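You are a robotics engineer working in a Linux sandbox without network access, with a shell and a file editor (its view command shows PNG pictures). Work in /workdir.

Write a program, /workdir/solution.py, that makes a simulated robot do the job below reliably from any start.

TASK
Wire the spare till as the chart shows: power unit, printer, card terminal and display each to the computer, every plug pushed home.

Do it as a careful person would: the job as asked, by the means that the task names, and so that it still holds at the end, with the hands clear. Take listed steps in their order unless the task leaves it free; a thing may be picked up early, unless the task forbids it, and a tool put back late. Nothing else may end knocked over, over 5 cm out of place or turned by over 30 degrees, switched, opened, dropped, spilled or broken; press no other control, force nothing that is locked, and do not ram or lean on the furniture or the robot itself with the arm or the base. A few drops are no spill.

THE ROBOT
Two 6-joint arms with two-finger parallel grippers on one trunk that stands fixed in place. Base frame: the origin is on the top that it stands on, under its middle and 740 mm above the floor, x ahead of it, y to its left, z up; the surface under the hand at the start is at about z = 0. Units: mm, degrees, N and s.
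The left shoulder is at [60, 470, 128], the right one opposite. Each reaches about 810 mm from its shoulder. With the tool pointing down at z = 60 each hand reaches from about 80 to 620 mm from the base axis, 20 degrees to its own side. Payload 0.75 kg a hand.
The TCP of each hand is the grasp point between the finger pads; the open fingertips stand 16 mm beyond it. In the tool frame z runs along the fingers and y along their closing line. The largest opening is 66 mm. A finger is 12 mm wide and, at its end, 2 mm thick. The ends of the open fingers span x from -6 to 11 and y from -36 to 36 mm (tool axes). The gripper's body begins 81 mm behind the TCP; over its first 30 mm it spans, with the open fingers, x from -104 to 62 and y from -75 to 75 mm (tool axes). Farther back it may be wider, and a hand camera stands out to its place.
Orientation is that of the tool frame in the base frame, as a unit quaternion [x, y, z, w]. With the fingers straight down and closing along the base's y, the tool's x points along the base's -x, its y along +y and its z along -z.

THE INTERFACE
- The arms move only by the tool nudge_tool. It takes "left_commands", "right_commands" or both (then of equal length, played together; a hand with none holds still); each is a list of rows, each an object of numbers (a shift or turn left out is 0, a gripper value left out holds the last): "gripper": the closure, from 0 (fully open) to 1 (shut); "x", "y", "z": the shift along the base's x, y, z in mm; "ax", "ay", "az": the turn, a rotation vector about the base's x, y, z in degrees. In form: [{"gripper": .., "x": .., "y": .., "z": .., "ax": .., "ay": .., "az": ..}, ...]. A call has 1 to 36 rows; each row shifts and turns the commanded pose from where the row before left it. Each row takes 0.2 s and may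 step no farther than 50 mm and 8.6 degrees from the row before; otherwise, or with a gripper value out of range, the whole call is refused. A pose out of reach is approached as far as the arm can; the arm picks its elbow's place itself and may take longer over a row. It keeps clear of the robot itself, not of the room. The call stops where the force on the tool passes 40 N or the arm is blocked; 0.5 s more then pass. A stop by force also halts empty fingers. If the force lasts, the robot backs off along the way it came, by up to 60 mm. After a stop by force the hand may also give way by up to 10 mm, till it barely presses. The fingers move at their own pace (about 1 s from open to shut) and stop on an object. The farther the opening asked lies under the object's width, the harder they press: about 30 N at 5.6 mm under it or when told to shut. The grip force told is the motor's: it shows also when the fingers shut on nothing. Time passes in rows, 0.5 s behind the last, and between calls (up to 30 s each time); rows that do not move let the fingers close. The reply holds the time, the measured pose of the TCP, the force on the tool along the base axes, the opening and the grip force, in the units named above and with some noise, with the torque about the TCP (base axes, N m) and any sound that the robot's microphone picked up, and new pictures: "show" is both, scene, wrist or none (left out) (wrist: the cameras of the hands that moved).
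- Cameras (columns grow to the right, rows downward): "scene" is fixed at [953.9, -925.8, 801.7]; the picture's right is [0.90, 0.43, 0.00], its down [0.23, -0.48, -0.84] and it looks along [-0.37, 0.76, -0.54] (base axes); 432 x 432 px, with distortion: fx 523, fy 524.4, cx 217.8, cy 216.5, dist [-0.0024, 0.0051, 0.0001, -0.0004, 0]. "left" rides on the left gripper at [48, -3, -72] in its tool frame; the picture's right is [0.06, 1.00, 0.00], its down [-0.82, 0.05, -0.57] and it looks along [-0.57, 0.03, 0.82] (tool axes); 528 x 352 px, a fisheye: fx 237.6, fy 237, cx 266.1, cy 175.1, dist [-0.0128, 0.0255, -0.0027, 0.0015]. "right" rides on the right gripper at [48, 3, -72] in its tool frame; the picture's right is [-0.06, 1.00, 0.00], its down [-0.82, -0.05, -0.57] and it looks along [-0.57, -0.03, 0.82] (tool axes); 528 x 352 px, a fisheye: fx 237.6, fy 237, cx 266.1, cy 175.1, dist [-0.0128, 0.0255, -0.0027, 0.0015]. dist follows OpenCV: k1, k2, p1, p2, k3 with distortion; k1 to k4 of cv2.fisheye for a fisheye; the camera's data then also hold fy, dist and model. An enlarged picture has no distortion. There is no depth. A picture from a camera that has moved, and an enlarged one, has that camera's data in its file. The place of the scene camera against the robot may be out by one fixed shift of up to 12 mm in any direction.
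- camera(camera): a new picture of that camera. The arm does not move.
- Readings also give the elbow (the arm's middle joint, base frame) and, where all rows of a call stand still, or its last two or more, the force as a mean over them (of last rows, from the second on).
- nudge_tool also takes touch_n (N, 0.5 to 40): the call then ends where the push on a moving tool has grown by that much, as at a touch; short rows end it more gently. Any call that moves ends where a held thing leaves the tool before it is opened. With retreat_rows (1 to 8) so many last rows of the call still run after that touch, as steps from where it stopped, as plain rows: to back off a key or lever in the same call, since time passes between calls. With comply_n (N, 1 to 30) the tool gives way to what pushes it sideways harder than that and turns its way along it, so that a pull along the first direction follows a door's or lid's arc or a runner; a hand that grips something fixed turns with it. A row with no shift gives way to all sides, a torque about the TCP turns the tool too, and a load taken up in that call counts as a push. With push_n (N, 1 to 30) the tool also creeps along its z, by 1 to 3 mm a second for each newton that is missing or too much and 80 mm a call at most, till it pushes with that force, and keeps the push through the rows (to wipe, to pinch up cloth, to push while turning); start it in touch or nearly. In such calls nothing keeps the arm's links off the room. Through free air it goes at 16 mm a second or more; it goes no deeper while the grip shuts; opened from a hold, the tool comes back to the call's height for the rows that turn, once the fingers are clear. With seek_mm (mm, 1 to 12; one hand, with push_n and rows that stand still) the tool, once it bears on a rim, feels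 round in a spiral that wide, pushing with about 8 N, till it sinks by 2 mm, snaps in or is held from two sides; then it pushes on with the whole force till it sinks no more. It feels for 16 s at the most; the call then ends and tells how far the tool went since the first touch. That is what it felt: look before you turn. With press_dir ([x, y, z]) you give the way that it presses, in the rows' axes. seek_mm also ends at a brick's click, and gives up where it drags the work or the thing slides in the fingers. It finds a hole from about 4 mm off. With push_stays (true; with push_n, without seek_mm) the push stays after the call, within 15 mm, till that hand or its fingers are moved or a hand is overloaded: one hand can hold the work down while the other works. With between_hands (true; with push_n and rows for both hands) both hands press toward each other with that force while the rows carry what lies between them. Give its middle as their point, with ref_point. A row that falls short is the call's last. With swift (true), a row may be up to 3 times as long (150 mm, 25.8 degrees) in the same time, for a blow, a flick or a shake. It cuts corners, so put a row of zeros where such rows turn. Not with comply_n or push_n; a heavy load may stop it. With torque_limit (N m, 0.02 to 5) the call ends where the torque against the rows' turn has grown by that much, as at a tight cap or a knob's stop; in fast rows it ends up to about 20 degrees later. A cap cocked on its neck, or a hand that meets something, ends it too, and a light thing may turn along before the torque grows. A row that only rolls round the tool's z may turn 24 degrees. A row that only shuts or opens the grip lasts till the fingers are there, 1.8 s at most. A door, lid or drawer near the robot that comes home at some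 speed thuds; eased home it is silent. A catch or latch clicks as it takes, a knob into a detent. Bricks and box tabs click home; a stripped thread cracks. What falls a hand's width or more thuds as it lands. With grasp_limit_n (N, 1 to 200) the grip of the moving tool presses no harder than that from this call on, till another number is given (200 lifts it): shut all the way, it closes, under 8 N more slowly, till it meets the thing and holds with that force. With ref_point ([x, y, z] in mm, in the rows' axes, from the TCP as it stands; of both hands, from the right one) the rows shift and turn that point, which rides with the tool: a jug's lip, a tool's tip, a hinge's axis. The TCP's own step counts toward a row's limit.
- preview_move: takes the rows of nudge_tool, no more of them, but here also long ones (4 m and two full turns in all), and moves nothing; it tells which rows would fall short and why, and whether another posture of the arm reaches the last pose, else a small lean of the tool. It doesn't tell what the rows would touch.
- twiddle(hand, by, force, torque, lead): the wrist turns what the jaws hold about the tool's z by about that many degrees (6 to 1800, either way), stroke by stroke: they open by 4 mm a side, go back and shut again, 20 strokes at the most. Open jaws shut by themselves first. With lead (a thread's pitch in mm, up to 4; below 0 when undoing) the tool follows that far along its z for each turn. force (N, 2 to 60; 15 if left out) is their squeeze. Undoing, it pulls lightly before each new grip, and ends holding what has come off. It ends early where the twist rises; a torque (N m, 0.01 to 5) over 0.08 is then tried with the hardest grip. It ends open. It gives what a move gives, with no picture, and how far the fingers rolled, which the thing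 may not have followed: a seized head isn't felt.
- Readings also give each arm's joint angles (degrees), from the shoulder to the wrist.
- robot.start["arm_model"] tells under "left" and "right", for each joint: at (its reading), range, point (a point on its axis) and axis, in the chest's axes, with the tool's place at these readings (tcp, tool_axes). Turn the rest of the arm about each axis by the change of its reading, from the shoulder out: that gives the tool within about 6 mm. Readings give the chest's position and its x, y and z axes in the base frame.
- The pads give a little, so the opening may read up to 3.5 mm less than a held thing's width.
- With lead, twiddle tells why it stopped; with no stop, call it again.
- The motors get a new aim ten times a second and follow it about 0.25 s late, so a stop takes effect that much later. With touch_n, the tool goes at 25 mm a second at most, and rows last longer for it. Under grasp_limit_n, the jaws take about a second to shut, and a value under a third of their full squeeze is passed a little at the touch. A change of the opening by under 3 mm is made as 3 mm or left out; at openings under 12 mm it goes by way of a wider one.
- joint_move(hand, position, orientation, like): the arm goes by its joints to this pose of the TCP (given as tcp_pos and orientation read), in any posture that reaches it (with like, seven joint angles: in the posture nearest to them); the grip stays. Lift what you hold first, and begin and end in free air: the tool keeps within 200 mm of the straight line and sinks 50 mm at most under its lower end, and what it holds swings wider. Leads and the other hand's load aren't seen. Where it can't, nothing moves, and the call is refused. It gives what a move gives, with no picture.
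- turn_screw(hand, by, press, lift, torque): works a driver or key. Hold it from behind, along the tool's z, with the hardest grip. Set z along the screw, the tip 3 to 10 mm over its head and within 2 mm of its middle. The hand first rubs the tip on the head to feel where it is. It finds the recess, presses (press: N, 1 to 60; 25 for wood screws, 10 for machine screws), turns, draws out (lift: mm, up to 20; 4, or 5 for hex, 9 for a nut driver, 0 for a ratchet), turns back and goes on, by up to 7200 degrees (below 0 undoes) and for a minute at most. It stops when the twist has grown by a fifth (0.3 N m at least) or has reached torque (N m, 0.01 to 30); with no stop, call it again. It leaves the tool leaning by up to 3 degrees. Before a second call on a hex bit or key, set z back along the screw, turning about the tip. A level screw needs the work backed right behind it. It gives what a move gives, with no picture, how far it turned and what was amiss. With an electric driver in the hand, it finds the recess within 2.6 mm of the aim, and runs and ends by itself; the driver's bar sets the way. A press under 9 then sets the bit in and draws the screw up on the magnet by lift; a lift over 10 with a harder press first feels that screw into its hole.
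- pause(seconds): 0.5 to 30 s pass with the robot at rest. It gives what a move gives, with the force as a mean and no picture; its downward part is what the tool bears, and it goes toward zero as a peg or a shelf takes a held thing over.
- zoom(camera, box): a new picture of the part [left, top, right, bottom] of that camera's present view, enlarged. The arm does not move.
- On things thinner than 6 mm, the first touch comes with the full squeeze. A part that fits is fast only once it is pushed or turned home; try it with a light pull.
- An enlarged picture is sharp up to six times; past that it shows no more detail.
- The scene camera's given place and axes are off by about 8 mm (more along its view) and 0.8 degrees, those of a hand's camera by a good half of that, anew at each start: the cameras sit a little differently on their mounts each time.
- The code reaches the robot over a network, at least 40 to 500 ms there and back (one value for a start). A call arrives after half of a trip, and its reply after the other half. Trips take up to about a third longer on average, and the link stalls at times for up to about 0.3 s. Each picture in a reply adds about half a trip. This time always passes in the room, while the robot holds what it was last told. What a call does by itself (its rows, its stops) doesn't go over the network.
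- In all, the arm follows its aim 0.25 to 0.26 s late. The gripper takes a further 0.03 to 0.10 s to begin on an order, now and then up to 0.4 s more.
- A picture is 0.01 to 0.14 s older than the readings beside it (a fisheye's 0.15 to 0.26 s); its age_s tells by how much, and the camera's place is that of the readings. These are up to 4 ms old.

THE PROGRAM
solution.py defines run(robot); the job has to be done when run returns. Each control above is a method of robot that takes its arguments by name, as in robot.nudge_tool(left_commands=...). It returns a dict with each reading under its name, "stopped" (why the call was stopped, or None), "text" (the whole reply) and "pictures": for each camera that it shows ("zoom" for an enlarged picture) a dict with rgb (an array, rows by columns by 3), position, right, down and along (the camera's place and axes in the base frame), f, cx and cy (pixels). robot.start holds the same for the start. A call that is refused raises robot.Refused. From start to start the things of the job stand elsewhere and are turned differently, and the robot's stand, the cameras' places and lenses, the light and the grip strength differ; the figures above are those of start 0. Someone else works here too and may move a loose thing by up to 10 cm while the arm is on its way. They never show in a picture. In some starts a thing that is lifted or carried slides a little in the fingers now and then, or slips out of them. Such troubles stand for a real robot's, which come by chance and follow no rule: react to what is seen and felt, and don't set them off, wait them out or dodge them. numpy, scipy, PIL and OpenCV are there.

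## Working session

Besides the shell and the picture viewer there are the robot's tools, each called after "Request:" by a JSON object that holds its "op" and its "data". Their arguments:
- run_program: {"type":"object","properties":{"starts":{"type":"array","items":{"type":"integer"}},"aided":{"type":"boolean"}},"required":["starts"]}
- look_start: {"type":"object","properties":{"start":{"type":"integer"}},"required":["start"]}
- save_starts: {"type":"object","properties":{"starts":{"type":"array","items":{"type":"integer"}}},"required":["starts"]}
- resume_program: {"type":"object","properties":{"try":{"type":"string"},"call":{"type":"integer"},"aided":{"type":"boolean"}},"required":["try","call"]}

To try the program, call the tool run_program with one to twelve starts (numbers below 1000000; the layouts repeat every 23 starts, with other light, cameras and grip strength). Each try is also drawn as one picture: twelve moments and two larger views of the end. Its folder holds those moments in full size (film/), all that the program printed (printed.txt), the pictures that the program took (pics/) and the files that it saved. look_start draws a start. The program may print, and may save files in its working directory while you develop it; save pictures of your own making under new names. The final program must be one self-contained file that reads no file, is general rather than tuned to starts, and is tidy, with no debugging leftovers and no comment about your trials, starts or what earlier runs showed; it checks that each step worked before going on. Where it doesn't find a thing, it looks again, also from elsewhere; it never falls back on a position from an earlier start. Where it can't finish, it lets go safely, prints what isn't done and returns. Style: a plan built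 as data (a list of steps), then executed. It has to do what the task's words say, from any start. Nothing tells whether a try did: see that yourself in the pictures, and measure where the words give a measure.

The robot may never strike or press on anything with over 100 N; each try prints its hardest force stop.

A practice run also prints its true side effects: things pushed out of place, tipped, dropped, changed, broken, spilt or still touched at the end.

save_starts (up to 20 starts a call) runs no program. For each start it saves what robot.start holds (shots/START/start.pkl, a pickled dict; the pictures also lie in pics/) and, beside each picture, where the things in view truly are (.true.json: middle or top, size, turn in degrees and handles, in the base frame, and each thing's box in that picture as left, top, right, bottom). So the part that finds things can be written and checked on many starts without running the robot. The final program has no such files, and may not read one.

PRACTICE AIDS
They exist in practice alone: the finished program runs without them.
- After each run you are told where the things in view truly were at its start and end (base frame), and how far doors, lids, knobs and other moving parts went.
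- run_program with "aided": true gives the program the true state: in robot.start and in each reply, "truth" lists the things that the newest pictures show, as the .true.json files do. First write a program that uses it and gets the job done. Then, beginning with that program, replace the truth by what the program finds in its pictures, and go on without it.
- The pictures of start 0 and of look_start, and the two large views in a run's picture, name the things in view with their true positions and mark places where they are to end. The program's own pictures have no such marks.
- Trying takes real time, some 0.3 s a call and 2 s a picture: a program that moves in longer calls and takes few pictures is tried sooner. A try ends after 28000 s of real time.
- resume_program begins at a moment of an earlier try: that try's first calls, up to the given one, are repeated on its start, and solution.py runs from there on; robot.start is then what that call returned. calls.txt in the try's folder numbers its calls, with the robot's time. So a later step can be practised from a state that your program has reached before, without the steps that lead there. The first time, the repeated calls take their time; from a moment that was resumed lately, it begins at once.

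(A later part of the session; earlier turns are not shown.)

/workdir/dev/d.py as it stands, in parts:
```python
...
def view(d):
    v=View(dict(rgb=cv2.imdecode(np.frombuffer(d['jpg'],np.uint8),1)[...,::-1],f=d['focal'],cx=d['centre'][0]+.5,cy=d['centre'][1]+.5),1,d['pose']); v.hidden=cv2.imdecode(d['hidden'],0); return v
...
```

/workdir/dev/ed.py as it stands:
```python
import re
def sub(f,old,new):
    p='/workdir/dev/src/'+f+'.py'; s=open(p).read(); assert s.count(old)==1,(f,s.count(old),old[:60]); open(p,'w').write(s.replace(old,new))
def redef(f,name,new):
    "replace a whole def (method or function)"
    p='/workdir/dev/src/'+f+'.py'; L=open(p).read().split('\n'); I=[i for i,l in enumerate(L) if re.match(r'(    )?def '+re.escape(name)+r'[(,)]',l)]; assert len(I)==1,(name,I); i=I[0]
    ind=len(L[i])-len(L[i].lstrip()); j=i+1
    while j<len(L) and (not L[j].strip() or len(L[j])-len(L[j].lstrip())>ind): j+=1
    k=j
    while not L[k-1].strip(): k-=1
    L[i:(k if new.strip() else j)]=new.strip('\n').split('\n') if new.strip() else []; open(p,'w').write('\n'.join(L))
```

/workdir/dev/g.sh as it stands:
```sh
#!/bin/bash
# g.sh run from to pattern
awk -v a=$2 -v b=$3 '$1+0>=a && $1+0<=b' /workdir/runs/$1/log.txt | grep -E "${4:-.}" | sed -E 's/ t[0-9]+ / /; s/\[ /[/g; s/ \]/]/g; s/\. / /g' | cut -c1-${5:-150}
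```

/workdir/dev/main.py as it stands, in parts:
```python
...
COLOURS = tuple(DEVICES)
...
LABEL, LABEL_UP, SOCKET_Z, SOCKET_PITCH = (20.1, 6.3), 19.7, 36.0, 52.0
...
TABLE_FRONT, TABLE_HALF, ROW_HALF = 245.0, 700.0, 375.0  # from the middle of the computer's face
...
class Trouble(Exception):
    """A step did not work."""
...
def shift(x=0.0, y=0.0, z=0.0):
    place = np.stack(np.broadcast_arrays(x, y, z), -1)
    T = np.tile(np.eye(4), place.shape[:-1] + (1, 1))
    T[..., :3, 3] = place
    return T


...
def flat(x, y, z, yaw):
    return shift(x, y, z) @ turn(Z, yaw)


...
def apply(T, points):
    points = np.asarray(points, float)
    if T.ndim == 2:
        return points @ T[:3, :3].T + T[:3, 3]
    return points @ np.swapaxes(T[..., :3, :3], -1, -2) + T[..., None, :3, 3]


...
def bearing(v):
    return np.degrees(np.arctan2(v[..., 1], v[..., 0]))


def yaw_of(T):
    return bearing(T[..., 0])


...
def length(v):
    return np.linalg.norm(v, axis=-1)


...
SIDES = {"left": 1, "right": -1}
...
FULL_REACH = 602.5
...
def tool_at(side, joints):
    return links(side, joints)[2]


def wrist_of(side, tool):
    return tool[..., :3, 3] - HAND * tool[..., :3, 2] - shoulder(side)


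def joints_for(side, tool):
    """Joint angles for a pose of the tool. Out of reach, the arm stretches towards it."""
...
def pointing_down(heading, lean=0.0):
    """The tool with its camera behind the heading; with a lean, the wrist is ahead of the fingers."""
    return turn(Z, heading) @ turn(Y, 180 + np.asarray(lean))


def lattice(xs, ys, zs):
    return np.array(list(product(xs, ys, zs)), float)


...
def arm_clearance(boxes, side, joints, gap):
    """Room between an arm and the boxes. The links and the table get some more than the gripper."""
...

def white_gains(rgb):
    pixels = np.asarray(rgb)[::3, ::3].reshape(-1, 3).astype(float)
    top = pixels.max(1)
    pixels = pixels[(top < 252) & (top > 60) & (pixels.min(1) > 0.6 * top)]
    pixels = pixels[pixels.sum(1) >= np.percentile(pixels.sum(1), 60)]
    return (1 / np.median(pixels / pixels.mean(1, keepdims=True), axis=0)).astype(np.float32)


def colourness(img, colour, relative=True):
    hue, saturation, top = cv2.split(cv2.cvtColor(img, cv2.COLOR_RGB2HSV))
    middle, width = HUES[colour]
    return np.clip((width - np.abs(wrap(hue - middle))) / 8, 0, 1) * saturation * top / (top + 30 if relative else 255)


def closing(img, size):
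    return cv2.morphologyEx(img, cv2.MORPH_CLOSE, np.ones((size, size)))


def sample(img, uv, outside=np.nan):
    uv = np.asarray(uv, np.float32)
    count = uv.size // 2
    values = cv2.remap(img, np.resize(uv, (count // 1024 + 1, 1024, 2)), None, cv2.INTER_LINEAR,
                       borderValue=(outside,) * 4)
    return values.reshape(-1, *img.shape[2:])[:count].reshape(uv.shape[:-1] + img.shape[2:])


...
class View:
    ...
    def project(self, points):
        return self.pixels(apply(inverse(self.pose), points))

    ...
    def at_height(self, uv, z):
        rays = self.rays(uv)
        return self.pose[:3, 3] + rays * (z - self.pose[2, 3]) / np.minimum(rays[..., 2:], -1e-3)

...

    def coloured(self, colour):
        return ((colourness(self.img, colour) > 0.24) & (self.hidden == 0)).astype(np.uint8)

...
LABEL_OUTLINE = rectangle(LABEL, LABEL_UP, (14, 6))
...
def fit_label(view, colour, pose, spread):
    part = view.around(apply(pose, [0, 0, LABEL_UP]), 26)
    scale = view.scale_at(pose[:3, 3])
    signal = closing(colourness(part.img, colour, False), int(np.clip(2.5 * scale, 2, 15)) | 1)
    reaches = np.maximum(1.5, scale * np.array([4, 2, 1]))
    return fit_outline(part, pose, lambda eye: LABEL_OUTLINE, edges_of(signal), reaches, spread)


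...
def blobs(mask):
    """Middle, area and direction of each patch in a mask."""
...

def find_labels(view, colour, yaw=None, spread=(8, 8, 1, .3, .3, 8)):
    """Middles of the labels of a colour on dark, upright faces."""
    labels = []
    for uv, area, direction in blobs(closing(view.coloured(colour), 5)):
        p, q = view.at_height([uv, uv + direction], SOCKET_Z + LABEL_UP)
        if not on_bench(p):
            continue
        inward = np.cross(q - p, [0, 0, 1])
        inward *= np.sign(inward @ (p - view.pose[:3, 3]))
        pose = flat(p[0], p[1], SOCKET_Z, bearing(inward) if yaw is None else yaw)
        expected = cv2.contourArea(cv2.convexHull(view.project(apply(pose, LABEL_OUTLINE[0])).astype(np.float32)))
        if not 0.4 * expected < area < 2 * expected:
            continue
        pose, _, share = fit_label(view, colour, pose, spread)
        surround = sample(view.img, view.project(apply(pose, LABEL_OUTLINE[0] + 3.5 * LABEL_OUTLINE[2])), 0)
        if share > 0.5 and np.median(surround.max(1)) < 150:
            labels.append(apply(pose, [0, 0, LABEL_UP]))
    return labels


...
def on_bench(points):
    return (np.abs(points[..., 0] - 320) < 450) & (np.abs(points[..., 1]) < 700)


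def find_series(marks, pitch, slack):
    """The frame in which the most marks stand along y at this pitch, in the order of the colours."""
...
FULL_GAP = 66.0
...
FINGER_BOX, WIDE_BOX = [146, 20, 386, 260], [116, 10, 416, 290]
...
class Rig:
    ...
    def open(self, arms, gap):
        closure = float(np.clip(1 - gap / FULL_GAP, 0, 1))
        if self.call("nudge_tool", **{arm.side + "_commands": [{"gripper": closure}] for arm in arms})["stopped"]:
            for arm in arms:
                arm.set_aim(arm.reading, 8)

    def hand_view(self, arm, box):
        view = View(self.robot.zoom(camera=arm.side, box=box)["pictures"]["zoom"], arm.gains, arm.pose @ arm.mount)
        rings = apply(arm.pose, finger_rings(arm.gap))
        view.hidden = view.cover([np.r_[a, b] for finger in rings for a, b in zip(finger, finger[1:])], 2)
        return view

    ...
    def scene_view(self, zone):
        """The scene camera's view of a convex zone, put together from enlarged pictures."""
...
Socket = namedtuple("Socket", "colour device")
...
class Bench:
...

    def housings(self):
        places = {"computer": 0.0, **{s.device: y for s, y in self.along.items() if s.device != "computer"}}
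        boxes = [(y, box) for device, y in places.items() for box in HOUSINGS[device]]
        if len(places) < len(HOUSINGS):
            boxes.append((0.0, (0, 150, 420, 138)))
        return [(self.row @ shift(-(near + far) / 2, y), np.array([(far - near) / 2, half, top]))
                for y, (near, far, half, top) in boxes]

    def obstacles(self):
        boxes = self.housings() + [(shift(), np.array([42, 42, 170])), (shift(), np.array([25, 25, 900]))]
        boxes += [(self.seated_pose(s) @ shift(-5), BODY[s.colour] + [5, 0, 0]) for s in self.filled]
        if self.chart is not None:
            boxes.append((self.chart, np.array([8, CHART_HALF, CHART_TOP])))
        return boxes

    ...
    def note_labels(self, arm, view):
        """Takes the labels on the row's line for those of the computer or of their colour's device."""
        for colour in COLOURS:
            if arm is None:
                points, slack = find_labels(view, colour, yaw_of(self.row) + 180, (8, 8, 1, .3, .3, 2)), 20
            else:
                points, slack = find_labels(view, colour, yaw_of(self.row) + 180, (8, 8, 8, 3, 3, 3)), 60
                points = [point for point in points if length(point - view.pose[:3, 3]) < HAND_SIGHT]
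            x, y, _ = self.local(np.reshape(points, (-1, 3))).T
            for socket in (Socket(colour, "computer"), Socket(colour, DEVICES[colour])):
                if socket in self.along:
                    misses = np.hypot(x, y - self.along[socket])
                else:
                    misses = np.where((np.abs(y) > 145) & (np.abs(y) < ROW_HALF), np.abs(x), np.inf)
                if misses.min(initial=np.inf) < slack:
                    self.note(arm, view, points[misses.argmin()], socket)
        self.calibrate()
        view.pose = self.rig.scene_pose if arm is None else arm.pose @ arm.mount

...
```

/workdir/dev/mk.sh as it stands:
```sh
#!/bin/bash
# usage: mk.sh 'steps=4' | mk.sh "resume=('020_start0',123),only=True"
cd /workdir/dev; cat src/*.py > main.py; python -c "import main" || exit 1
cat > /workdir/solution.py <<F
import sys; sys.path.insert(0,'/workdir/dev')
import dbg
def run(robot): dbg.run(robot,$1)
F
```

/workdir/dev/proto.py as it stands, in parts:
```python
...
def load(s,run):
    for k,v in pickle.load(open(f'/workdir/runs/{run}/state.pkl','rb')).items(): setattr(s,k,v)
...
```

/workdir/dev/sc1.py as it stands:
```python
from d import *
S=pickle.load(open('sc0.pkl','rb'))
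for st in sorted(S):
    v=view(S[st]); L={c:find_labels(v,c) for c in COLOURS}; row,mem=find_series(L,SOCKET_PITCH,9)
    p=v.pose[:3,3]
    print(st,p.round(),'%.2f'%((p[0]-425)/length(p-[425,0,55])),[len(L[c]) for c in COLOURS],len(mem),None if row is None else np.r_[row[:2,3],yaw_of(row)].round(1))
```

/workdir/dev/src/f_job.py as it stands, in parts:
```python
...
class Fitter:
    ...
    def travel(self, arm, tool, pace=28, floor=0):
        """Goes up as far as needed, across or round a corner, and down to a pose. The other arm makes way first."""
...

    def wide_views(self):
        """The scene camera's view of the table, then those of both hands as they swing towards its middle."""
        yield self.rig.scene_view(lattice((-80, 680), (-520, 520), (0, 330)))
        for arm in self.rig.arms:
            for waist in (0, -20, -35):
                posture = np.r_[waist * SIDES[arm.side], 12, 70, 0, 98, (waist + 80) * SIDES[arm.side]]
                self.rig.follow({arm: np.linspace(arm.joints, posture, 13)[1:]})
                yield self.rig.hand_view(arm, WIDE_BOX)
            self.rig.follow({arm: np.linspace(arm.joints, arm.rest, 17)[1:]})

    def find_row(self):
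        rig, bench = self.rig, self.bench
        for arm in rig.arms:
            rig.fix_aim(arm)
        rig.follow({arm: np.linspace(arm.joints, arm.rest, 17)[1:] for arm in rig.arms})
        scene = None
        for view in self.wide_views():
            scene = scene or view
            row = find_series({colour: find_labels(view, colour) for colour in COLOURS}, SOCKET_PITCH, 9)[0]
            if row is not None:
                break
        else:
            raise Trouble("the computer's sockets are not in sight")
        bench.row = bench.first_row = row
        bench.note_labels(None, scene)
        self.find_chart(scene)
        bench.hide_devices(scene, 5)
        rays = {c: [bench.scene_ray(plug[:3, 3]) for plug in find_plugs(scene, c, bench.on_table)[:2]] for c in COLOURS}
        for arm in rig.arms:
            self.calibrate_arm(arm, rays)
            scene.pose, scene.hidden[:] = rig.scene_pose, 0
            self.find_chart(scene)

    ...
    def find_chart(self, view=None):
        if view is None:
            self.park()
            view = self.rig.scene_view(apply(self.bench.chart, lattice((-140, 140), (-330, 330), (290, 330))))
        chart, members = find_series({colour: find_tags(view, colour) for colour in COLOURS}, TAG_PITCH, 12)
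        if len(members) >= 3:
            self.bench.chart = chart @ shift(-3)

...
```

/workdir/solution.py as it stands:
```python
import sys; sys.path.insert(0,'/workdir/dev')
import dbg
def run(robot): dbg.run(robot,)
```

```bash
cd /workdir/dev; cat src/a_base.py
```

```text
"""Wires the spare till: each coloured lead joins the computer to the device labelled in its colour.

Lengths are in mm and angles in degrees. Poses are 4 x 4 frames. A plug's x points to its tip, a
socket's x into its device, and the z of both is up.
"""
from collections import namedtuple
from contextlib import suppress
from itertools import combinations, cycle, permutations, product

import cv2
import numpy as np
from scipy.ndimage import gaussian_filter, map_coordinates
from scipy.sparse.csgraph import dijkstra
from scipy.spatial import cKDTree
from scipy.spatial.transform import Rotation

# ------------------------------------------------------------------------------ the things of the job

DEVICES = {"red": "power unit", "blue": "printer", "yellow": "card terminal", "green": "display"}
COLOURS = tuple(DEVICES)
HUES = {"red": (0, 27), "blue": (222, 36), "yellow": (52, 24), "green": (125, 44)}

BODY = {colour: np.array([15, 10.5 if colour == "green" else 8, 6.0]) for colour in COLOURS}
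TIP = {"red": (9.6, 2.72, 2.72), "blue": (9, 6, 2.25), "yellow": (13, 5.87, 4), "green": (9, 7, 2.25)}
ROUNDING, RELIEF, CHAMFER, LYING_Z = 1.85, 10.0, 1.65, 6.0
RIM = {"red": (3.7, 3.7), "blue": (7.1, 3.15), "yellow": (6.95, 4.95), "green": (8.1, 3.15)}
LABEL, LABEL_UP, SOCKET_Z, SOCKET_PITCH = (20.1, 6.3), 19.7, 36.0, 52.0
CORD_Z, LEAD_WIDTH = 2.0, 50.0  # a slack lead lies in a U, with its plugs side by side
BEND_BACK, HALF_LEAD = 228.0, 243.0  # from the plugs to the U's bend, straight and along the cord
TABLE_FRONT, TABLE_HALF, ROW_HALF = 245.0, 700.0, 375.0  # from the middle of the computer's face
TAG_Z, TAG_PITCH, CHART_HALF, CHART_TOP = 309.0, 94.0, 215.0, 420.0

# Boxes of a housing: from and to behind its face, half width, height.
HOUSINGS = {
    "computer": [(0, 140, 110, 72)],
    "power unit": [(0, 110, 30, 70)],
    "printer": [(0, 140, 55, 96), (33, 108, 48, 108), (98, 112, 40, 135)],
    "card terminal": [(0, 150, 40, 72)],
    "display": [(0, 75, 50, 70), (46, 74, 67, 138)],
}


class Trouble(Exception):
    """A step did not work."""


# ------------------------------------------------------------------------------------------ geometry

X, Y, Z = range(3)
CORNERS = np.array(list(product((-1.0, 1.0), repeat=3)))


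def shift(x=0.0, y=0.0, z=0.0):
    place = np.stack(np.broadcast_arrays(x, y, z), -1)
    T = np.tile(np.eye(4), place.shape[:-1] + (1, 1))
    T[..., :3, 3] = place
    return T


def turn(axis, angle):
    T = np.tile(np.eye(4), np.shape(angle) + (1, 1))
    i, j = (axis + 1) % 3, (axis + 2) % 3
    T[..., i, i] = T[..., j, j] = np.cos(np.radians(angle))
    T[..., j, i] = np.sin(np.radians(angle))
    T[..., i, j] = -T[..., j, i]
    return T


def flat(x, y, z, yaw):
    return shift(x, y, z) @ turn(Z, yaw)


def frame(rotation, place):
    T = shift(*place)
    T[:3, :3] = rotation.as_matrix()
    return T


def twist(x):
    return frame(Rotation.from_rotvec(np.radians(x[3:6])), x[:3])


def untwist(T):
    return np.r_[T[:3, 3], Rotation.from_matrix(T[:3, :3]).as_rotvec(degrees=True)]


def apply(T, points):
    points = np.asarray(points, float)
    if T.ndim == 2:
        return points @ T[:3, :3].T + T[:3, 3]
    return points @ np.swapaxes(T[..., :3, :3], -1, -2) + T[..., None, :3, 3]


def step_between(A, B):
    """Shift and rotation vector, in the base's axes, that lead from pose A to pose B."""
    return np.r_[B[:3, 3] - A[:3, 3], untwist(B @ inverse(A))[3:]]


def medoid(poses):
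    """The pose that agrees best with the others, and the earlier of two."""
    return min(poses, key=lambda pose: round(sum(length(step_between(pose, other)) for other in poses), 3))


def bearing(v):
    return np.degrees(np.arctan2(v[..., 1], v[..., 0]))


def yaw_of(T):
    return bearing(T[..., 0])


def wrap(angle):
    return (angle + 180) % 360 - 180


def length(v):
    return np.linalg.norm(v, axis=-1)


def unit(v):
    return np.asarray(v, float) / np.maximum(length(v), 1e-12)[..., None]


inverse = np.linalg.inv


def solve(residuals, x, spread, scale=1.0, rounds=2):
    """Robust Gauss-Newton fit of values that are expected within their spread of zero."""
    x, spread = np.array(x, float), np.asarray(spread, float)
    for _ in range(rounds):
        r = residuals(x) / scale
        J = np.stack([(residuals(x + d) / scale - r) * 1e3 for d in np.eye(len(x)) * 1e-3], 1)
        step = np.zeros(len(x))
        for _ in range(4):
            w = 1 / (1 + ((r + J @ step) / 2) ** 2)
            step = -np.linalg.solve(J.T @ (J * w[:, None]) + np.diag(spread ** -2), J.T @ (w * r) + x / spread ** 2)
        x += step
    return x


# ---------------------------------------------------------------------------------------- kinematics

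SIDES = {"left": 1, "right": -1}
UPPER_ARM, FOREARM, HAND, KINK = 305.9, 300.0, 199.7, 11.24
JOINT_LOW, JOINT_HIGH = np.array([-175, -104, 2, -175, -105, -175]), np.array([175, 70, 178, 175, 126, 175])
JOINT_SIGNS = {"left": np.array([-1, 1, 1, -1, 1, -1]), "right": np.ones(6)}
FULL_REACH = 602.5


def shoulder(side):
    return np.array([60.0, 470.0 * SIDES[side], 128.0])


def stretch(side, poses):
    return length(poses[..., :2, 3] - shoulder(side)[:2])


def links(side, joints):
    """Frames of the upper arm, the forearm and the tool."""
    q = np.moveaxis(np.asarray(joints, float), -1, 0)
    upper = shift(*shoulder(side)) @ turn(Z, q[0]) @ turn(Y, q[1] + KINK)
    fore = upper @ shift(z=UPPER_ARM) @ turn(Y, q[2] - KINK)
    return upper, fore, fore @ shift(z=FOREARM) @ turn(Z, q[3]) @ turn(Y, q[4]) @ turn(Z, q[5]) @ shift(z=HAND)


def tool_at(side, joints):
    return links(side, joints)[2]


def wrist_of(side, tool):
    return tool[..., :3, 3] - HAND * tool[..., :3, 2] - shoulder(side)


def joints_for(side, tool):
    """Joint angles for a pose of the tool. Out of reach, the arm stretches towards it."""
    wrist = wrist_of(side, tool)
    span = np.clip(length(wrist), 50, FULL_REACH)
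    bend = np.arccos((span ** 2 - UPPER_ARM ** 2 - FOREARM ** 2) / (2 * UPPER_ARM * FOREARM))
    pitch = np.arctan2(length(wrist[..., :2]), wrist[..., 2]) - np.arctan2(
        FOREARM * np.sin(bend), UPPER_ARM + FOREARM * np.cos(bend))
    waist, pitch, bend = np.degrees([np.arctan2(wrist[..., 1], wrist[..., 0]), pitch, bend])
    M = turn(Y, -pitch - bend) @ turn(Z, -waist) @ tool
    hand = np.degrees([np.arctan2(M[..., 1, 2], M[..., 0, 2]), np.arccos(np.clip(M[..., 2, 2], -1, 1)),
                       np.arctan2(M[..., 2, 1], -M[..., 2, 0])])
    return np.stack([waist, pitch - KINK, bend + KINK, *hand], -1)


def jacobian(side, joints, carried=np.eye(4)):
    """Step of a frame that rides on the tool, for one degree of each joint."""
    here = tool_at(side, joints) @ carried
    return np.stack([100 * step_between(here, T) for T in tool_at(side, joints + np.eye(6) / 100) @ carried], 1)


def pointing_down(heading, lean=0.0):
    """The tool with its camera behind the heading; with a lean, the wrist is ahead of the fingers."""
    return turn(Z, heading) @ turn(Y, 180 + np.asarray(lean))


def lattice(xs, ys, zs):
    return np.array(list(product(xs, ys, zs)), float)


def finger_rings(gap):
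    """Corners of cross-sections of both fingers, from the tips up."""
    return np.array([[lattice((-1.5 - 0.364 * up, 8.4 + 0.196 * up + 0.2 * max(up - 35, 0)),
                              (s * (gap / 2 + 0.075 * up), s * (gap / 2 + min(1.7 + 0.447 * up, 26))), [16 - up])
                      for up in (0, 8, 16, 26, 36, 46, 56, 66, 73)] for s in (-1, 1)])


GRIPPER_HULL = np.concatenate([
    lattice((-19, 19), np.linspace(-76, 76, 7), [-72]), lattice((-35, 35), (-25, 0, 25), (-72, -97)),
    lattice((46, 68), (-13, 13), (-71, -93)), lattice((-60, -79, -98), (-23, 0, 23), [-96]),
    lattice([-109], (-23, 23), [-117]), lattice((-35, 35), (-35, 35), (-150, -200))])
LINK_HULL = lattice((-30, 30), (-68, -23, 23, 68), np.linspace(30, 330, 11))


def clearance(boxes, points):
    """Least distance of the points from upright boxes, each a frame and its half sizes."""
    least = np.full(points.shape[:-2], np.inf)
    for T, half in boxes:
        beyond = np.abs((points - T[:3, 3]) @ T[:3, :3]) - half
        distance = length(np.maximum(beyond, 0)) + np.minimum(beyond.max(-1), 0)
        least = np.minimum(least, distance.min(-1))
    return least


def base_clearance(side, tool):
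    """Room that the gripper has left at its own arm's base, by which of its sides faces it."""
    outward = (tool[..., :3, 3] - shoulder(side)) * [1, 1, 0]
    x, y = (np.sum(unit(outward) * tool[..., :3, axis], -1) for axis in (X, Y))
    return length(outward) - 134 - 28 * np.maximum(x, 0) - 42 * np.abs(y) + np.maximum(tool[..., 2, 3] - 80, 0)


def arm_clearance(boxes, side, joints, gap):
    """Room between an arm and the boxes. The links and the table get some more than the gripper."""
    upper, fore, tool = links(side, joints)
    body = apply(tool, GRIPPER_HULL)
    hand = np.concatenate([body, apply(tool, finger_rings(gap).reshape(-1, 3))], -2)
    arm = np.concatenate([apply(upper, LINK_HULL), apply(fore, LINK_HULL)], -2)
    return np.min([clearance(boxes, hand), clearance(boxes, arm) - 4, body[..., 2].min(-1) - 15,
                   base_clearance(side, tool)], 0)
```

```bash
cd /workdir/dev; python - <<'E'
from d import *
for q in ([0,12,70,0,98,80],[-20,12,70,0,98,60],[-35,12,70,0,98,45],[-20,32,40,0,108,-20],[-20,32,40,0,108,130],[-20,32,40,0,108,-130],[-25,34,38,0,100,100],[-35,34,38,0,100,90],[-35,34,38,0,100,0]):
    T=tool_at('left',q); cam=apply(T,[48,-3,-72]); al=T[:3,:3]@[-.57,.03,.82]
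    print(q,T[:3,3],cam,al,'hits z55 at',cam+al*(55-cam[2])/al[2])
E
```

```text
[0, 12, 70, 0, 98, 80] [477.78 470.   251.13] [466.49 516.75 323.13] [ 0.13 -0.56 -0.82] hits z55 at [508.52 334.9   55.  ]
[-20, 12, 70, 0, 98, 60] [452.59 327.11 251.13] [441.3  373.86 323.13] [ 0.13 -0.56 -0.82] hits z55 at [483.32 192.01  55.  ]
[-35, 12, 70, 0, 98, 45] [402.23 230.37 251.13] [390.94 277.12 323.13] [ 0.13 -0.56 -0.82] hits z55 at [432.96  95.27  55.  ]
[-20, 32, 40, 0, 108, -20] [525.03 300.74 243.85] [477.03 297.74 315.85] [ 0.57  0.03 -0.82] hits z55 at [658.35 307.29  55.  ]
[-20, 32, 40, 0, 108, 130] [525.03 300.74 243.85] [565.1  327.34 315.85] [-0.48 -0.31 -0.82] hits z55 at [412.84 228.41  55.  ]
[-20, 32, 40, 0, 108, -130] [525.03 300.74 243.85] [544.27 256.66 315.85] [-0.22  0.53 -0.82] hits z55 at [473.28 423.79  55.  ]
[-25, 34, 38, 0, 100, 100] [540.63 245.88 238.34] [556.58 291.17 310.39] [-0.2  -0.53 -0.82] hits z55 at [494.93 125.62  55.  ]
[-35, 34, 38, 0, 100, 90] [494.41 165.82 238.34] [511.3  212.59 309.23] [-0.21 -0.55 -0.81] hits z55 at [445.49  39.69  55.  ]
[-35, 34, 38, 0, 100, 0] [494.41 165.82 238.34] [445.55 196.38 302.96] [ 0.57 -0.36 -0.73] hits z55 at [639.49  72.97  55.  ]
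```

```bash
cd /workdir/dev; cat > sc2.py <<'E'
from d import *
S=pickle.load(open('sc0.pkl','rb'))
def fl(view, colour, mask, yaw=None, spread=(8, 8, 1, .3, .3, 8),dbg=0):
    labels = []
    for uv, area, direction in blobs(mask):
        p, q = view.at_height([uv, uv + direction], SOCKET_Z + LABEL_UP)
        if not on_bench(p): continue
        inward = np.cross(q - p, [0, 0, 1]); inward *= np.sign(inward @ (p - view.pose[:3, 3]))
        pose = flat(p[0], p[1], SOCKET_Z, bearing(inward) if yaw is None else yaw)
        expected = cv2.contourArea(cv2.convexHull(view.project(apply(pose, LABEL_OUTLINE[0])).astype(np.float32)))
        near=dbg and abs(p[0]-dbg)<25
        if near: print('   ',colour,p.round(),'area %d exp %d yaw %d'%(area,expected,yaw_of(pose)),end=' ')
        if not 0.4 * expected < area < 2 * expected:
            if near: print()
            continue
        pose, _, share = fit_label(view, colour, pose, spread)
        surround = sample(view.img, view.project(apply(pose, LABEL_OUTLINE[0] + 3.5 * LABEL_OUTLINE[2])), 0)
        if near: print('share %.2f sur %d'%(share,np.median(surround.max(1))),yaw_of(pose).round())
        if share > 0.5 and np.median(surround.max(1)) < 150: labels.append(apply(pose, [0, 0, LABEL_UP]))
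    return labels
if __name__=='__main__':
  for st,x in ((205,427),(213,366),(211,430),(43,403)):
    v=view(S[st])
    for th,cl in ((.24,5),(.14,7)):
        print(st,th)
        for c in COLOURS: fl(v,c,closing((colourness(v.img,c)>th).astype(np.uint8),cl),dbg=x)
E
python sc2.py
```

```text
205 0.24
    red [ 427. -228.   56.] area 40 exp 28 yaw 122 share 0.00 sur 138 122.0
    red [ 427. -217.   56.] area 138 exp 322 yaw 169 share 0.30 sur 107 174.0
    red [427.  -0.  56.] area 464 exp 323 yaw -179 share 0.50 sur 114 179.0
    blue [ 428. -102.   56.] area 51 exp 341 yaw -176 
    blue [428.  52.  56.] area 96 exp 307 yaw -177 
    yellow [ 428. -208.   56.] area 47 exp 153 yaw 138 
    yellow [ 432. -153.   56.] area 251 exp 357 yaw -166 share 0.38 sur 140 -167.0
    yellow [422. -85.  56.] area 387 exp 342 yaw -174 share 0.42 sur 127 -179.0
    yellow [428. 104.  56.] area 476 exp 306 yaw -179 share 0.50 sur 116 177.0
    yellow [428. 260.  56.] area 378 exp 282 yaw -179 share 0.62 sur 140 178.0
205 0.14
    red [ 426. -232.   56.] area 752 exp 361 yaw 179 
    red [427.  -0.  56.] area 609 exp 322 yaw -179 share 0.53 sur 115 179.0
    blue [ 428. -117.   56.] area 390 exp 342 yaw 179 share 0.88 sur 122 179.0
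    blue [427.  52.  56.] area 407 exp 314 yaw -179 share 0.78 sur 115 180.0
    yellow [ 430. -204.   56.] area 226 exp 129 yaw 134 share 0.00 sur 109 134.0
    yellow [ 432. -152.   56.] area 342 exp 356 yaw -167 share 0.35 sur 139 -169.0
    yellow [422. -87.  56.] area 625 exp 342 yaw -176 share 0.42 sur 127 -179.0
    yellow [425. -23.  56.] area 56 exp 301 yaw -164 
    yellow [427. 104.  56.] area 595 exp 305 yaw -179 share 0.53 sur 116 177.0
    yellow [428. 260.  56.] area 467 exp 281 yaw -179 share 0.50 sur 140 177.0
    green [428. 161.  56.] area 287 exp 297 yaw -179 share 0.70 sur 115 178.0
    green [428. 382.  56.] area 354 exp 262 yaw -179 share 0.62 sur 116 178.0
213 0.24
    red [ 365. -148.   56.] area 81 exp 147 yaw 167 share 0.28 sur 100 179.0
    blue [366. -79.  56.] area 384 exp 379 yaw 178 share 0.90 sur 129 -179.0
    blue [ 365. -249.   56.] area 316 exp 278 yaw 177 share 0.82 sur 153 -179.0
    yellow [366. 125.  56.] area 446 exp 543 yaw 179 share 0.68 sur 157 -179.0
    yellow [366. -27.  56.] area 361 exp 421 yaw 179 share 0.45 sur 135 -178.0
    green [366. 260.  56.] area 81 exp 505 yaw 169 
    green [366. 247.  56.] area 65 exp 944 yaw -164 
    green [ 374. -335.   56.] area 105 exp 466 yaw -166 
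213 0.14
    red [ 366. -132.   56.] area 479 exp 336 yaw 178 share 0.65 sur 123 -179.0
    blue [350.  93.  56.] area 1258 exp 400 yaw 171 
    blue [366. -79.  56.] area 507 exp 372 yaw 178 share 0.85 sur 129 -179.0
    blue [ 346. -173.   56.] area 85 exp 979 yaw -97 
    blue [ 366. -248.   56.] area 412 exp 273 yaw 177 share 0.72 sur 153 -179.0
    blue [ 346. -380.   56.] area 66 exp 520 yaw -162 
    yellow [366. 125.  56.] area 677 exp 532 yaw 178 share 0.72 sur 157 -180.0
    yellow [366. -28.  56.] area 569 exp 403 yaw 178 share 0.47 sur 134 -179.0
    green [366. 245.  56.] area 777 exp 668 yaw 178 share 0.95 sur 122 180.0
    green [366.  24.  56.] area 521 exp 446 yaw 178 share 0.80 sur 118 -180.0
    green [ 360. -250.   56.] area 107 exp 450 yaw -171 
    green [ 368. -280.   56.] area 109 exp 487 yaw -167 
    green [ 373. -334.   56.] area 186 exp 456 yaw -167 share 0.20 sur 144 -175.0
211 0.24
    red [ 432. -361.   56.] area 539 exp 361 yaw -176 share 0.60 sur 56 179.0
    red [ 431. -129.   56.] area 379 exp 259 yaw -176 share 0.55 sur 65 178.0
    blue [ 432. -246.   56.] area 397 exp 309 yaw -177 share 0.57 sur 73 178.0
    blue [431. -76.  56.] area 324 exp 246 yaw -176 share 0.80 sur 62 178.0
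    yellow [431. -25.  56.] area 387 exp 226 yaw -176 share 0.53 sur 65 179.0
    yellow [430. 130.  56.] area 277 exp 187 yaw -176 share 0.78 sur 90 179.0
    green [429.  42.  56.] area 88 exp 289 yaw 170 
211 0.14
    red [ 432. -361.   56.] area 612 exp 359 yaw -176 share 0.50 sur 56 178.0
    red [ 431. -128.   56.] area 439 exp 257 yaw -175 share 0.45 sur 65 178.0
    red [427.  58.  56.] area 49 exp 27 yaw 36 share 0.00 sur 57 36.0
    red [442. 116.  56.] area 50 exp 199 yaw -177 
    red [443. 257.  56.] area 54 exp 304 yaw 79 
    blue [ 432. -246.   56.] area 474 exp 308 yaw -177 share 0.55 sur 73 178.0
    blue [431. -76.  56.] area 385 exp 241 yaw -176 share 0.68 sur 62 178.0
    yellow [ 412. -249.   56.] area 129 exp 233 yaw -165 share 0.00 sur 69 -166.0
    yellow [430. -24.  56.] area 431 exp 225 yaw -176 share 0.47 sur 65 179.0
    yellow [430. 130.  56.] area 325 exp 185 yaw -176 share 0.72 sur 90 179.0
    green [430.  28.  56.] area 329 exp 218 yaw -177 share 0.55 sur 63 178.0
    green [429. 251.  56.] area 252 exp 156 yaw -175 share 0.45 sur 69 177.0
43 0.24
    red [420.   8.  56.] area 217 exp 681 yaw 163 
    red [ 401. -154.   56.] area 47 exp 673 yaw -176 
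    red [ 402. -167.   56.] area 852 exp 673 yaw -179 share 0.78 sur 71 180.0
    red [ 401. -402.   56.] area 40 exp 665 yaw -176 
    red [ 402. -401.   56.] area 869 exp 657 yaw 179 share 0.55 sur 70 -179.0
    blue [ 407. -105.   56.] area 1564 exp 668 yaw 169 
    blue [ 401. -285.   56.] area 804 exp 664 yaw 179 share 0.68 sur 90 -180.0
    yellow [402.  93.  56.] area 850 exp 690 yaw 179 share 0.65 sur 112 180.0
    yellow [ 417. -191.   56.] area 63 exp 131 yaw 104 share 0.00 sur 63 105.0
    yellow [402. -63.  56.] area 881 exp 679 yaw -179 share 0.42 sur 64 180.0
    yellow [ 422. -413.   56.] area 83 exp 579 yaw -135 
    green [402. 207.  56.] area 51 exp 685 yaw -176 
    green [402. 214.  56.] area 790 exp 692 yaw -177 share 0.70 sur 65 179.0
    green [402. -17.  56.] area 40 exp 32 yaw 88 share 0.00 sur 112 89.0
    green [402. -22.  56.] area 40 exp 678 yaw -176 
    green [402. -10.  56.] area 788 exp 683 yaw -179 share 0.65 sur 65 -180.0
43 0.14
    red [421.   8.  56.] area 354 exp 684 yaw 164 share 0.00 sur 93 164.0
    red [ 402. -168.   56.] area 949 exp 672 yaw 179 share 0.75 sur 70 180.0
    red [ 401. -401.   56.] area 960 exp 653 yaw 178 share 0.50 sur 69 180.0
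    blue [ 408. -100.   56.] area 2104 exp 671 yaw 170 
    blue [ 401. -285.   56.] area 869 exp 665 yaw -179 share 0.68 sur 90 -179.0
    yellow [402.  93.  56.] area 889 exp 689 yaw -179 share 0.68 sur 112 180.0
    yellow [ 417. -192.   56.] area 137 exp 66 yaw 99 
    yellow [402. -63.  56.] area 936 exp 679 yaw 179 share 0.45 sur 64 179.0
    yellow [ 420. -411.   56.] area 182 exp 621 yaw -143 
    yellow [ 410. -381.   56.] area 137 exp 661 yaw -157 
    green [402. 214.  56.] area 897 exp 693 yaw -178 share 0.78 sur 65 179.0
    green [402. -10.  56.] area 874 exp 682 yaw -179 share 0.70 sur 65 180.0
```

```bash
cd /workdir/dev; grep -n "def calibrate_arm" -A22 src/f_job.py; cat hooks.py
```

```text
292:    def calibrate_arm(self, arm, rays):
293-        """Shows a hand's camera its own fingers, and labels and plugs that the scene camera sees too."""
294-        rig, bench = self.rig, self.bench
295-        side = np.sign(bench.local(shoulder(arm.side))[1])
296-        for target in ([0, 250 * side, 50], [0, 60 * side, 50], [130, 30 * side, 0]):
297-            view = self.look_at(apply(bench.row, target), arm)
298-            if target[2] == 0:
299-                shots = []
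300-                for gap in (13, 36, FULL_GAP):
301-                    rig.open([arm], gap)
302-                    shots.append((rig.hand_view(arm, FINGER_BOX), arm.gap))
303-                arm.mount = fit_mount(arm.mount, shots)
304-                view = rig.hand_view(arm, WIDE_BOX)
305-            bench.note_labels(arm, view)
306-            bench.hide_devices(view, 8)
307-            for colour in COLOURS:
308-                for plug, ray in product(find_plugs(view, colour, bench.on_table), rays[colour]):
309-                    if length(np.cross(apply(inverse(rig.scene_pose), plug[:3, 3]), ray)) < 12:
310-                        bench.note(arm, view, fit_plug(view, colour, plug, (8, 8, 8, 2, 2, 5))[0][:3, 3], ray)
311-            bench.calibrate()
312-
313-    def find_devices(self):
314-        """Looks along the row for the devices whose labels have not been seen yet."""
xyy=lambda p:np.r_[p[:2,3],M.yaw_of(p)%360].round()
hook(M,'refine_plug',after=lambda r,*a:log('  plugfit',r))
hook(M,'fit_socket',after=lambda r,*a:log('  socketfit',r))
hook(M,'fit_mount',after=lambda r,m,s:log('  mount',M.untwist(M.inverse(m)@r)))
hook(M.Bench,'calibrate',after=lambda r,b:log('  cal',len(b.sightings),b.errors[:18],np.r_[b.row[:2,3],M.yaw_of(b.row)],np.array([y for s,y in b.along.items() if s.device!='computer'])))
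hook(M.Bench,'note_leads',after=lambda r,b,v,c,s:log('  survey',c,[xyy(p) for p in b.plugs],[len(x) for x in b.cords.values()]))
hook(M.Fitter,'find_chart',after=lambda r,f,*a:log('  chart',f.bench.chart))
hook(M.Fitter,'find_lead',after=lambda r,f,c,*a:checkpoint('step'))
hook(M.Fitter,'look_at',before=lambda f,t,*a:log('LOOK',t))
hook(M.Fitter,'pick',before=lambda f,arm,c,p,g:log('PICK',arm,c,xyy(p),np.array(g)))
hook(M.Fitter,'haul',before=lambda f,c,h:log('HAUL',h.pinch.arm,c,h.cost,h.pinch.cost,h.pinch.spot[:2],np.array(h.pinch[3:6]),'to','TUG' if h.lay is None else xyy(h.lay),h.final))
hook(M,'see_hold',after=lambda r,rig,arm,c,*a:log('  hold',holdfmt(r),'gap',arm.gap,truth(c)))
hook(M.Fitter,'put_down',before=lambda f,arm,t:log('PUT',arm,t))
hook(M.Fitter,'plug_in',before=lambda f,arm,s,h:(log('PLUG',arm,s),checkpoint('plug_in',arm,s,h)))
hook(M.Insertion,'withdraw',after=lambda r,i:log('withdraw',r,i.place))
```

```bash
cd /workdir/dev; cp -r src src_v6; cat > e.py <<'E'
from ed import *
sub('b_vision','''    def coloured(self, colour):
        return ((colourness(self.img, colour) > 0.24) &''','''    def coloured(self, colour, least=VIVID):
        return ((colourness(self.img, colour) > least) &''')
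sub('b_vision','''def white_gains(rgb):''','''VIVID, PALE = 0.24, 0.14  # the least saturation of a coloured thing, and of a label that its text washes out


def white_gains(rgb):''')
sub('b_vision','''def find_labels(view, colour, yaw=None, spread=(8, 8, 1, .3, .3, 8)):
    """Middles of the labels of a colour on dark, upright faces."""
    labels = []
    for uv, area, direction in blobs(closing(view.coloured(colour), 5)):
''','''def find_labels(view, colour, yaw=None, spread=(8, 8, 1, .3, .3, 8), shades=(VIVID, PALE)):
    """Middles of the labels of a colour on dark, upright faces."""
    labels, dark = [], max(150, 0.7 * np.percentile(view.img[::8, ::8], 90))
    for uv, area, direction in chain(*(blobs(closing(view.coloured(colour, least), 5)) for least in shades)):
''')
sub('b_vision','np.median(surround.max(1)) < 150','np.median(surround.max(1)) < dark')
sub('b_vision','area < 2 * expected','area < 2.2 * expected')
sub('b_vision','if share > 0.5 and np.median','if share > 0.48 and np.median')
sub('a_base','import combinations, cycle','import chain, combinations, cycle')
sub('d_bench','''(8, 8, 1, .3, .3, 2)), 20''','''(8, 8, 1, .3, .3, 2)), 30''')
sub('d_bench','''(8, 8, 8, 3, 3, 3)), 60''','''(8, 8, 8, 3, 3, 3), [VIVID]), 60''')
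sub('d_bench','''                    misses = np.where((np.abs(y) > 145) & (np.abs(y) < ROW_HALF), np.abs(x), np.inf)
''','''                    aside = y * np.sign(self.along[Socket(colour, "computer")])
                    misses = np.where((aside > 145) & (aside < ROW_HALF), np.abs(x), np.inf)
''')
sub('d_bench','''    def housings(self):
''','''    def housings(self):
        """Boxes round the devices, or round where they may stand as long as they have not been found."""
        if self.row is None:
            return [(shift(), np.array([1000, 1000, 140]))]
''')
redef('f_job','wide_views','''
    def wide_views(self):
        """The hands' views of the table's middle, from its far side and from its near side."""
        for (x, y), arm in product(((540, 260), (510, 170), (560, 380), (70, 250)), self.rig.arms):
            place = np.array([x, y * SIDES[arm.side], 182])
            tool = shift(*place) @ pointing_down(bearing([300, 0, 0] - place), -10)
            if arm_clearance(self.bench.obstacles(), arm.side, joints_for(arm.side, tool), FULL_GAP) > 16:
                self.travel(arm, tool)
                yield self.rig.hand_view(arm, WIDE_BOX)
''')
sub('f_job','''        scene = None
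        for view in self.wide_views():
            scene = scene or view
            row = find_series({colour: find_labels(view, colour) for colour in COLOURS}, SOCKET_PITCH, 9)[0]
            if row is not None:
                break
        else:
            raise Trouble("the computer's sockets are not in sight")
        bench.row = bench.first_row = row
        bench.note_labels(None, scene)
''','''        scene, most = rig.scene_view(lattice((-80, 680), (-520, 520), (0, 330))), 0
        self.find_chart(scene)
        for view in chain([scene], self.wide_views()):
            row, labels = find_series({colour: find_labels(view, colour) for colour in COLOURS}, SOCKET_PITCH, 9)
            DBG("row", row, len(labels))
            if len(labels) > most:
                bench.first_row, most = row, len(labels)
            if most > 2:
                break
        if not most:
            raise Trouble("the computer's sockets are not in sight")
        bench.row = bench.first_row
        bench.note_labels(None, scene)
''')
E
python e.py; ./mk.sh 'steps=1'; python sc1.py; python - <<'E'
from d import *
for (x,y) in ((540, 260), (510, 170), (560, 380), (70, 250)):
    place=np.array([x,y,182]); tool=shift(*place) @ pointing_down(bearing([300, 0, 0] - place), -10)
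    j=joints_for('left',tool); print(j,FULL_REACH-length(wrist_of('left',tool)),arm_clearance([(shift(), np.array([1000, 1000, 140]))],'left',j,66))
print(tool_at('left',[45,-12,95,0,95,0])[:3,3])
E
```

```text
24 [1109.  766. 1014.] 0.49 [3, 4, 4, 4] 4 [415.8 -60.2   0.8]
25 [ 966.  600. 1112.] 0.41 [4, 4, 4, 4] 4 [403.7 -54.3   0. ]
28 [819. 342. 845.] 0.42 [4, 4, 4, 4] 4 [439.3 -50.9   0.1]
29 [725. 406. 834.] 0.32 [2, 4, 4, 4] 4 [380.2 -41.8   0.3]
34 [1031. -848.  865.] 0.46 [4, 4, 4, 4] 4 [434.7 -78.8  -0.3]
35 [ 824. -619.  732.] 0.40 [4, 4, 4, 2] 4 [405.9 -41.2  -0.5]
36 [ 829. -734.  604.] 0.40 [4, 4, 4, 3] 4 [429.9 -40.9  -1. ]
37 [ 1416. -1086.   983.] 0.57 [3, 4, 3, 4] 4 [377.2  36.1  -0.1]
38 [1006. -689. 1124.] 0.42 [4, 4, 4, 3] 4 [410.4 -81.5   0.4]
39 [ 970. -532.  579.] 0.59 [4, 4, 4, 4] 4 [377.5  -6.1   0.3]
42 [876. 455. 712.] 0.49 [3, 4, 3, 4] 4 [ 411.8 -154.1    0.3]
43 [1782. -110. 1152.] 0.78 [4, 2, 2, 4] 2 [403.1 -88.9   0.4]
44 [1042. -448.  606.] 0.66 [4, 4, 4, 4] 4 [419.3  56.7  -0.5]
45 [1242. -662.  920.] 0.60 [4, 4, 4, 4] 4 [419.9 -38.9  -0.2]
200 [ 909. -625. 1080.] 0.37 [4, 4, 4, 3] 4 [383.6  26.5  -0. ]
202 [962. 539. 600.] 0.57 [3, 5, 4, 4] 4 [427.  -46.   -0.2]
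203 [ 985. -508.  838.] 0.51 [4, 4, 4, 4] 4 [ 433.7 -159.    -0.1]
204 [1170. -149.  719.] 0.74 [4, 2, 4, 4] 3 [ 416.9 -113.1    1.1]
205 [711. -73. 976.] 0.30 [3, 2, 4, 2] 4 [427.9  77.9  -0.2]
206 [ 999. -426.  776.] 0.57 [4, 4, 3, 4] 4 [417.7 -50.9   0.2]
207 [ 822. -616.  678.] 0.41 [4, 4, 4, 4] 4 [440.   -1.2  -0.4]
208 [ 933. -574.  783.] 0.48 [4, 4, 4, 4] 4 [418.9 -51.9   0. ]
209 [1169.  680.  909.] 0.56 [4, 4, 2, 4] 3 [415.6 -59.8  -0.8]
210 [1099.  520. 1054.] 0.51 [4, 4, 4, 4] 4 [406.7 -99.2  -0.1]
211 [ 1136. -1049.  1043.] 0.44 [3, 4, 3, 1] 4 [430.5 -49.7   0.4]
212 [ 952. -588.  739.] 0.50 [4, 4, 4, 4] 4 [419.5 -47.5  -0.3]
213 [ 705.  751. 1018.] 0.22 [1, 2, 0, 2] 3 [366.  -53.6  -0.2]
[-20.13  41.51  35.87  -9.61 106.27 110.18] 10.542080728990413 -21.723717863335906
[-30.25  48.33  23.39 -10.05 111.56 107.32] -3.884571110195793 -26.672308329804892
[ -6.74  36.56  44.77  -9.09 103.18 115.92] 22.35661547161635 -18.07383912866976
[-93.96 -30.86 128.03   7.47  76.03 -47.95] 284.95073719507207 2.1863422653866564
[272.61 682.61 270.86]
```

```bash
cd /workdir/dev; cat > e.py <<'E'
from ed import *
sub('d_bench','[(shift(), np.array([1000, 1000, 140]))]','[(shift(500), np.array([340, TABLE_HALF, 135]))]')
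sub('f_job','(510, 170), (560, 380)','(500, 180), (560, 380)')
E
python e.py; ./mk.sh 'steps=1';python - <<'E'
from d import *
for (x,y) in ((540, 260), (500, 180), (560, 380), (70, 250)):
    place=np.array([x,y,182]); tool=shift(*place) @ pointing_down(bearing([300, 0, 0] - place), -10)
    j=joints_for('left',tool); print(j,FULL_REACH-length(wrist_of('left',tool)),arm_clearance([(shift(500), np.array([340, 700, 135]))],'left',j,66))
E
for r in 207:600:720 208:720:800 210:900:1000 212:620:790; do IFS=: read s a b <<< $r; echo "== $s"; ./g.sh 046_start$s 0 2000 '!.*stopped' 150; done
```

```text
[-20.13  41.51  35.87  -9.61 106.27 110.18] 10.542080728990413 11.6794940993298
[-29.8   41.74  35.46  -9.87 105.73 105.77] 10.078107045265824 6.345064320407488
[ -6.74  36.56  44.77  -9.09 103.18 115.92] 22.35661547161635 25.98878740400668
[-93.96 -30.86 128.03   7.47  76.03 -47.95] 284.95073719507207 27.561414141923688
== 207
639 ! stopped in row 2 (left hand): the force on the tool passed its limit at 40 N (the readings are from after the stop); the commanded pose is now t
640 ! stopped in row 2 (left hand): the force on the tool passed its limit at 40 N (the readings are from after the stop); the commanded pose is now t
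642 ! stopped in row 2 (left hand): the force on the tool passed its limit at 40 N (the readings are from after the stop); the commanded pose is now t
646 ! stopped in row 2 (left hand): the force on the tool passed its limit at 49 N (the readings are from after the stop); the commanded pose is now t
931 ! stopped in row 5 (right hand): the held thing left the tool; the commanded pose is now the measured one
947 ! stopped in row 6 (right hand): the held thing left the tool; the commanded pose is now the measured one
== 208
879 ! stopped in row 2 (right hand): the force on the tool passed its limit at 40 N (the readings are from after the stop); the commanded pose is now 
== 210
992 ! stopped in row 2 (right hand): the force on the tool passed its limit at 40 N (the readings are from after the stop); the commanded pose is now 
995 ! stopped in row 2 (right hand): the force on the tool passed its limit at 40 N (the readings are from after the stop); the commanded pose is now 
== 212
641 ! stopped in row 2 (left hand): the held thing left the tool; the commanded pose is now the measured one
750 ! stopped in row 2 (right hand): the force on the tool passed its limit at 40 N (the readings are from after the stop); the commanded pose is now 
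754 ! stopped in row 2 (right hand): the force on the tool passed its limit at 40 N (the readings are from after the stop); the commanded pose is now 
757 ! stopped in row 2 (right hand): the force on the tool passed its limit at 40 N (the readings are from after the stop); the commanded pose is now 
```

```bash
cd /workdir/dev; sed -i 's/(shift(500), np.array(\[340, TABLE_HALF, 135\]))/(shift(500), np.array([300, TABLE_HALF, 135]))/' src/d_bench.py; ./mk.sh 'steps=1'; ./g.sh 046_start207 610 720 'PICK|PLUG|hold|near|enter|push|withdraw|PUT' 190
```

```text
613 hold [-9.4 -0 -0.5 6.1 -0.1 -0.7] gap 15.00 ([500 163 6 -112 90.] [546 149 36 -113 90.])
613 PLUG left (yellow computer)
618 hold [-9.4 -0 -0.5 6.1 0.1 -0.2] gap 15.00 ([485 158 6 160 90.] [472 26 31 -180 88.])
621 hold [-9.3 -0 -0.5 6.2 0.2 -0.3] gap 15.00 ([485 158 6 160 90.] [467 29 31 -180 90.])
624 hold [-9.3 -0 -0.6 6.2 0.4 -0.3] gap 15.00 ([485 158 6 160 90.] [463 26 37 -180 90.])
626 near [-8.1 -1.3 -0.7]
627 near [-2.7 -0.3 0.4]
628 enter 0 [1.9 0.3 1.]
629 enter 3 [2.3 0.1 1.]
630 enter 6 [3.1 -0 1.]
631 push 8.00 [5.3 -0 2.2 -0 -0.9 -0.] [-10.7 23.1 8.8]
632 push 8.00 [6.2 -0.3 5.6 -0.1 -1.2 -0.2] [-7.8 19.5 7.5]
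633 push 12.00 [6.7 -0.6 5.5 -0 -1.3 -0.2] [8.9 7.3 3.2]
634 push 16.00 [6.8 -1 5.4 0.1 -1.3 -0.2] [18.6 -0.5 0.9]
635 push 20.00 [8.6 -1.3 5.9 0.1 -1.9 -0.3] [16.5 7.2 3.3]
636 push 20.00 [9.1 -1.3 6.2 0.3 -2.2 -0.4] [21.3 -0.5 -2.3]
637 push 22.50 [13.7 -1.7 5.1 -0.1 -3.5 -0.5] [19.8 -2 3.]
638 push 22.50 [16.6 -1.6 6.4 -0.1 -4.3 -0.6] [9.5 10.8 7.8]
639 push 22.50 [16.8 -0.7 6.5 0.1 -4.3 -0.4] [-2.4 0.5 -7.]
640 push 14.00 [16.6 -0.5 6.5 0.7 -3.9 -0.6] [-2.2 0.5 -7.9]
641 push 14.00 [16.6 -0.7 6.7 0.4 -4.2 -0.1] [1.7 14.2 10.]
642 push 18.00 [16.7 -0.4 6.8 0.5 -4.1 -0.3] [-1.9 2.1 -7.3]
643 push 14.00 [16.8 -0.9 6.7 0.6 -4.2 -0.3] [12.2 2.7 0.4]
644 push 18.00 [16.8 -1 6.7 0.6 -4.2 -0.3] [11.9 7.5 5.9]
645 push 20.50 [16.8 -1.1 6.8 0.5 -4.3 -0.2] [10.7 11.2 8.6]
646 push 23.00 [16.8 -1.1 6.8 1 -3.9 -0.7] [5.7 -0.6 7.5]
651 withdraw False [15.5 0.2 6.]
652 push 8 [15.3 -0.3 6.4 -0.7 -1.7 0.2] [-10.6 23.9 18.5] steady
653 push 12 [15.5 -0.5 6.6 -0.9 -1.9 0.3] [-7 24.1 18.] steady
654 push 16 [16.5 -0.6 7.9 -1.1 -2.3 0.4] [-1.5 20.6 13.6] steady
655 push 19 [17.7 -0.4 9.6 -1.4 -2.9 0.5] [-2.5 27.8 17.2] steady
656 push 22 [18.1 -0.3 10.3 -1.7 -3.3 0.6] [-1.4 23.1 17.8] steady
661 withdraw False [12.2 0.7 9.2]
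662 push 8.00 [8.1 -0.8 19.6 0.5 -1.3 0.4] [-11.7 24.7 0.3]
664 withdraw True [-0.3 2.9 13.1]
667 hold [-1.8 -0.1 7.5 0.7 0.4 -0.1] gap 14.80 ([485 158 6 154 90.] [484 25 45 -180 81.])
669 hold [-1.8 -0.1 7.3 0.3 0.3 -0.2] gap 14.80 ([485 158 6 154 90.] [478 29 36 -180 83.])
672 hold [-1.9 -0.1 7.3 -0 0.4 -0.] gap 14.80 ([485 158 6 154 90.] [468 24 35 -180 85.])
673 hold [-1.9 -0.1 7.3 -0.2 0.3 0.1] gap 14.80 ([485 158 6 154 90.] [468 24 35 -180 85.])
673 PUT left [492.6 95 25.3 179.7 0.2 71.6]
689 PICK left yellow [475 161 221.] [-9 0 -12 0 0.]
702 hold [-10 -0 0.8 -12.4 0.2 -0.3] gap 14.80 ([465 160 32 -139 90.] [485 98 6 -137 90.])
702 PLUG left (yellow card terminal)
707 hold [-9.6 -0 0.3 -12.9 0.3 0.1] gap 14.80 ([476 181 36 -180 93.] [489 101 6 -150 90.])
710 hold [-9.6 0 0.2 -13.1 0.4 0.2] gap 14.80 ([468 181 29 -180 93.] [489 101 6 -150 90.])
713 hold [-9.4 0 0 -13.1 0.5 0.2] gap 14.80 ([461 181 34 -180 93.] [489 101 6 -150 90.])
715 near [-6 -0.3 0.2]
716 near [-4 0.2 -0.5]
717 enter 0 [2.5 0.6 1.2]
718 enter 3 [3 0.4 1.2]
719 enter 6 [4.1 0.2 1.2]
720 push 8.00 [7.2 -0 1.2 -0.2 -2.9 -0.1] [3.7 2.7 1.3]
```

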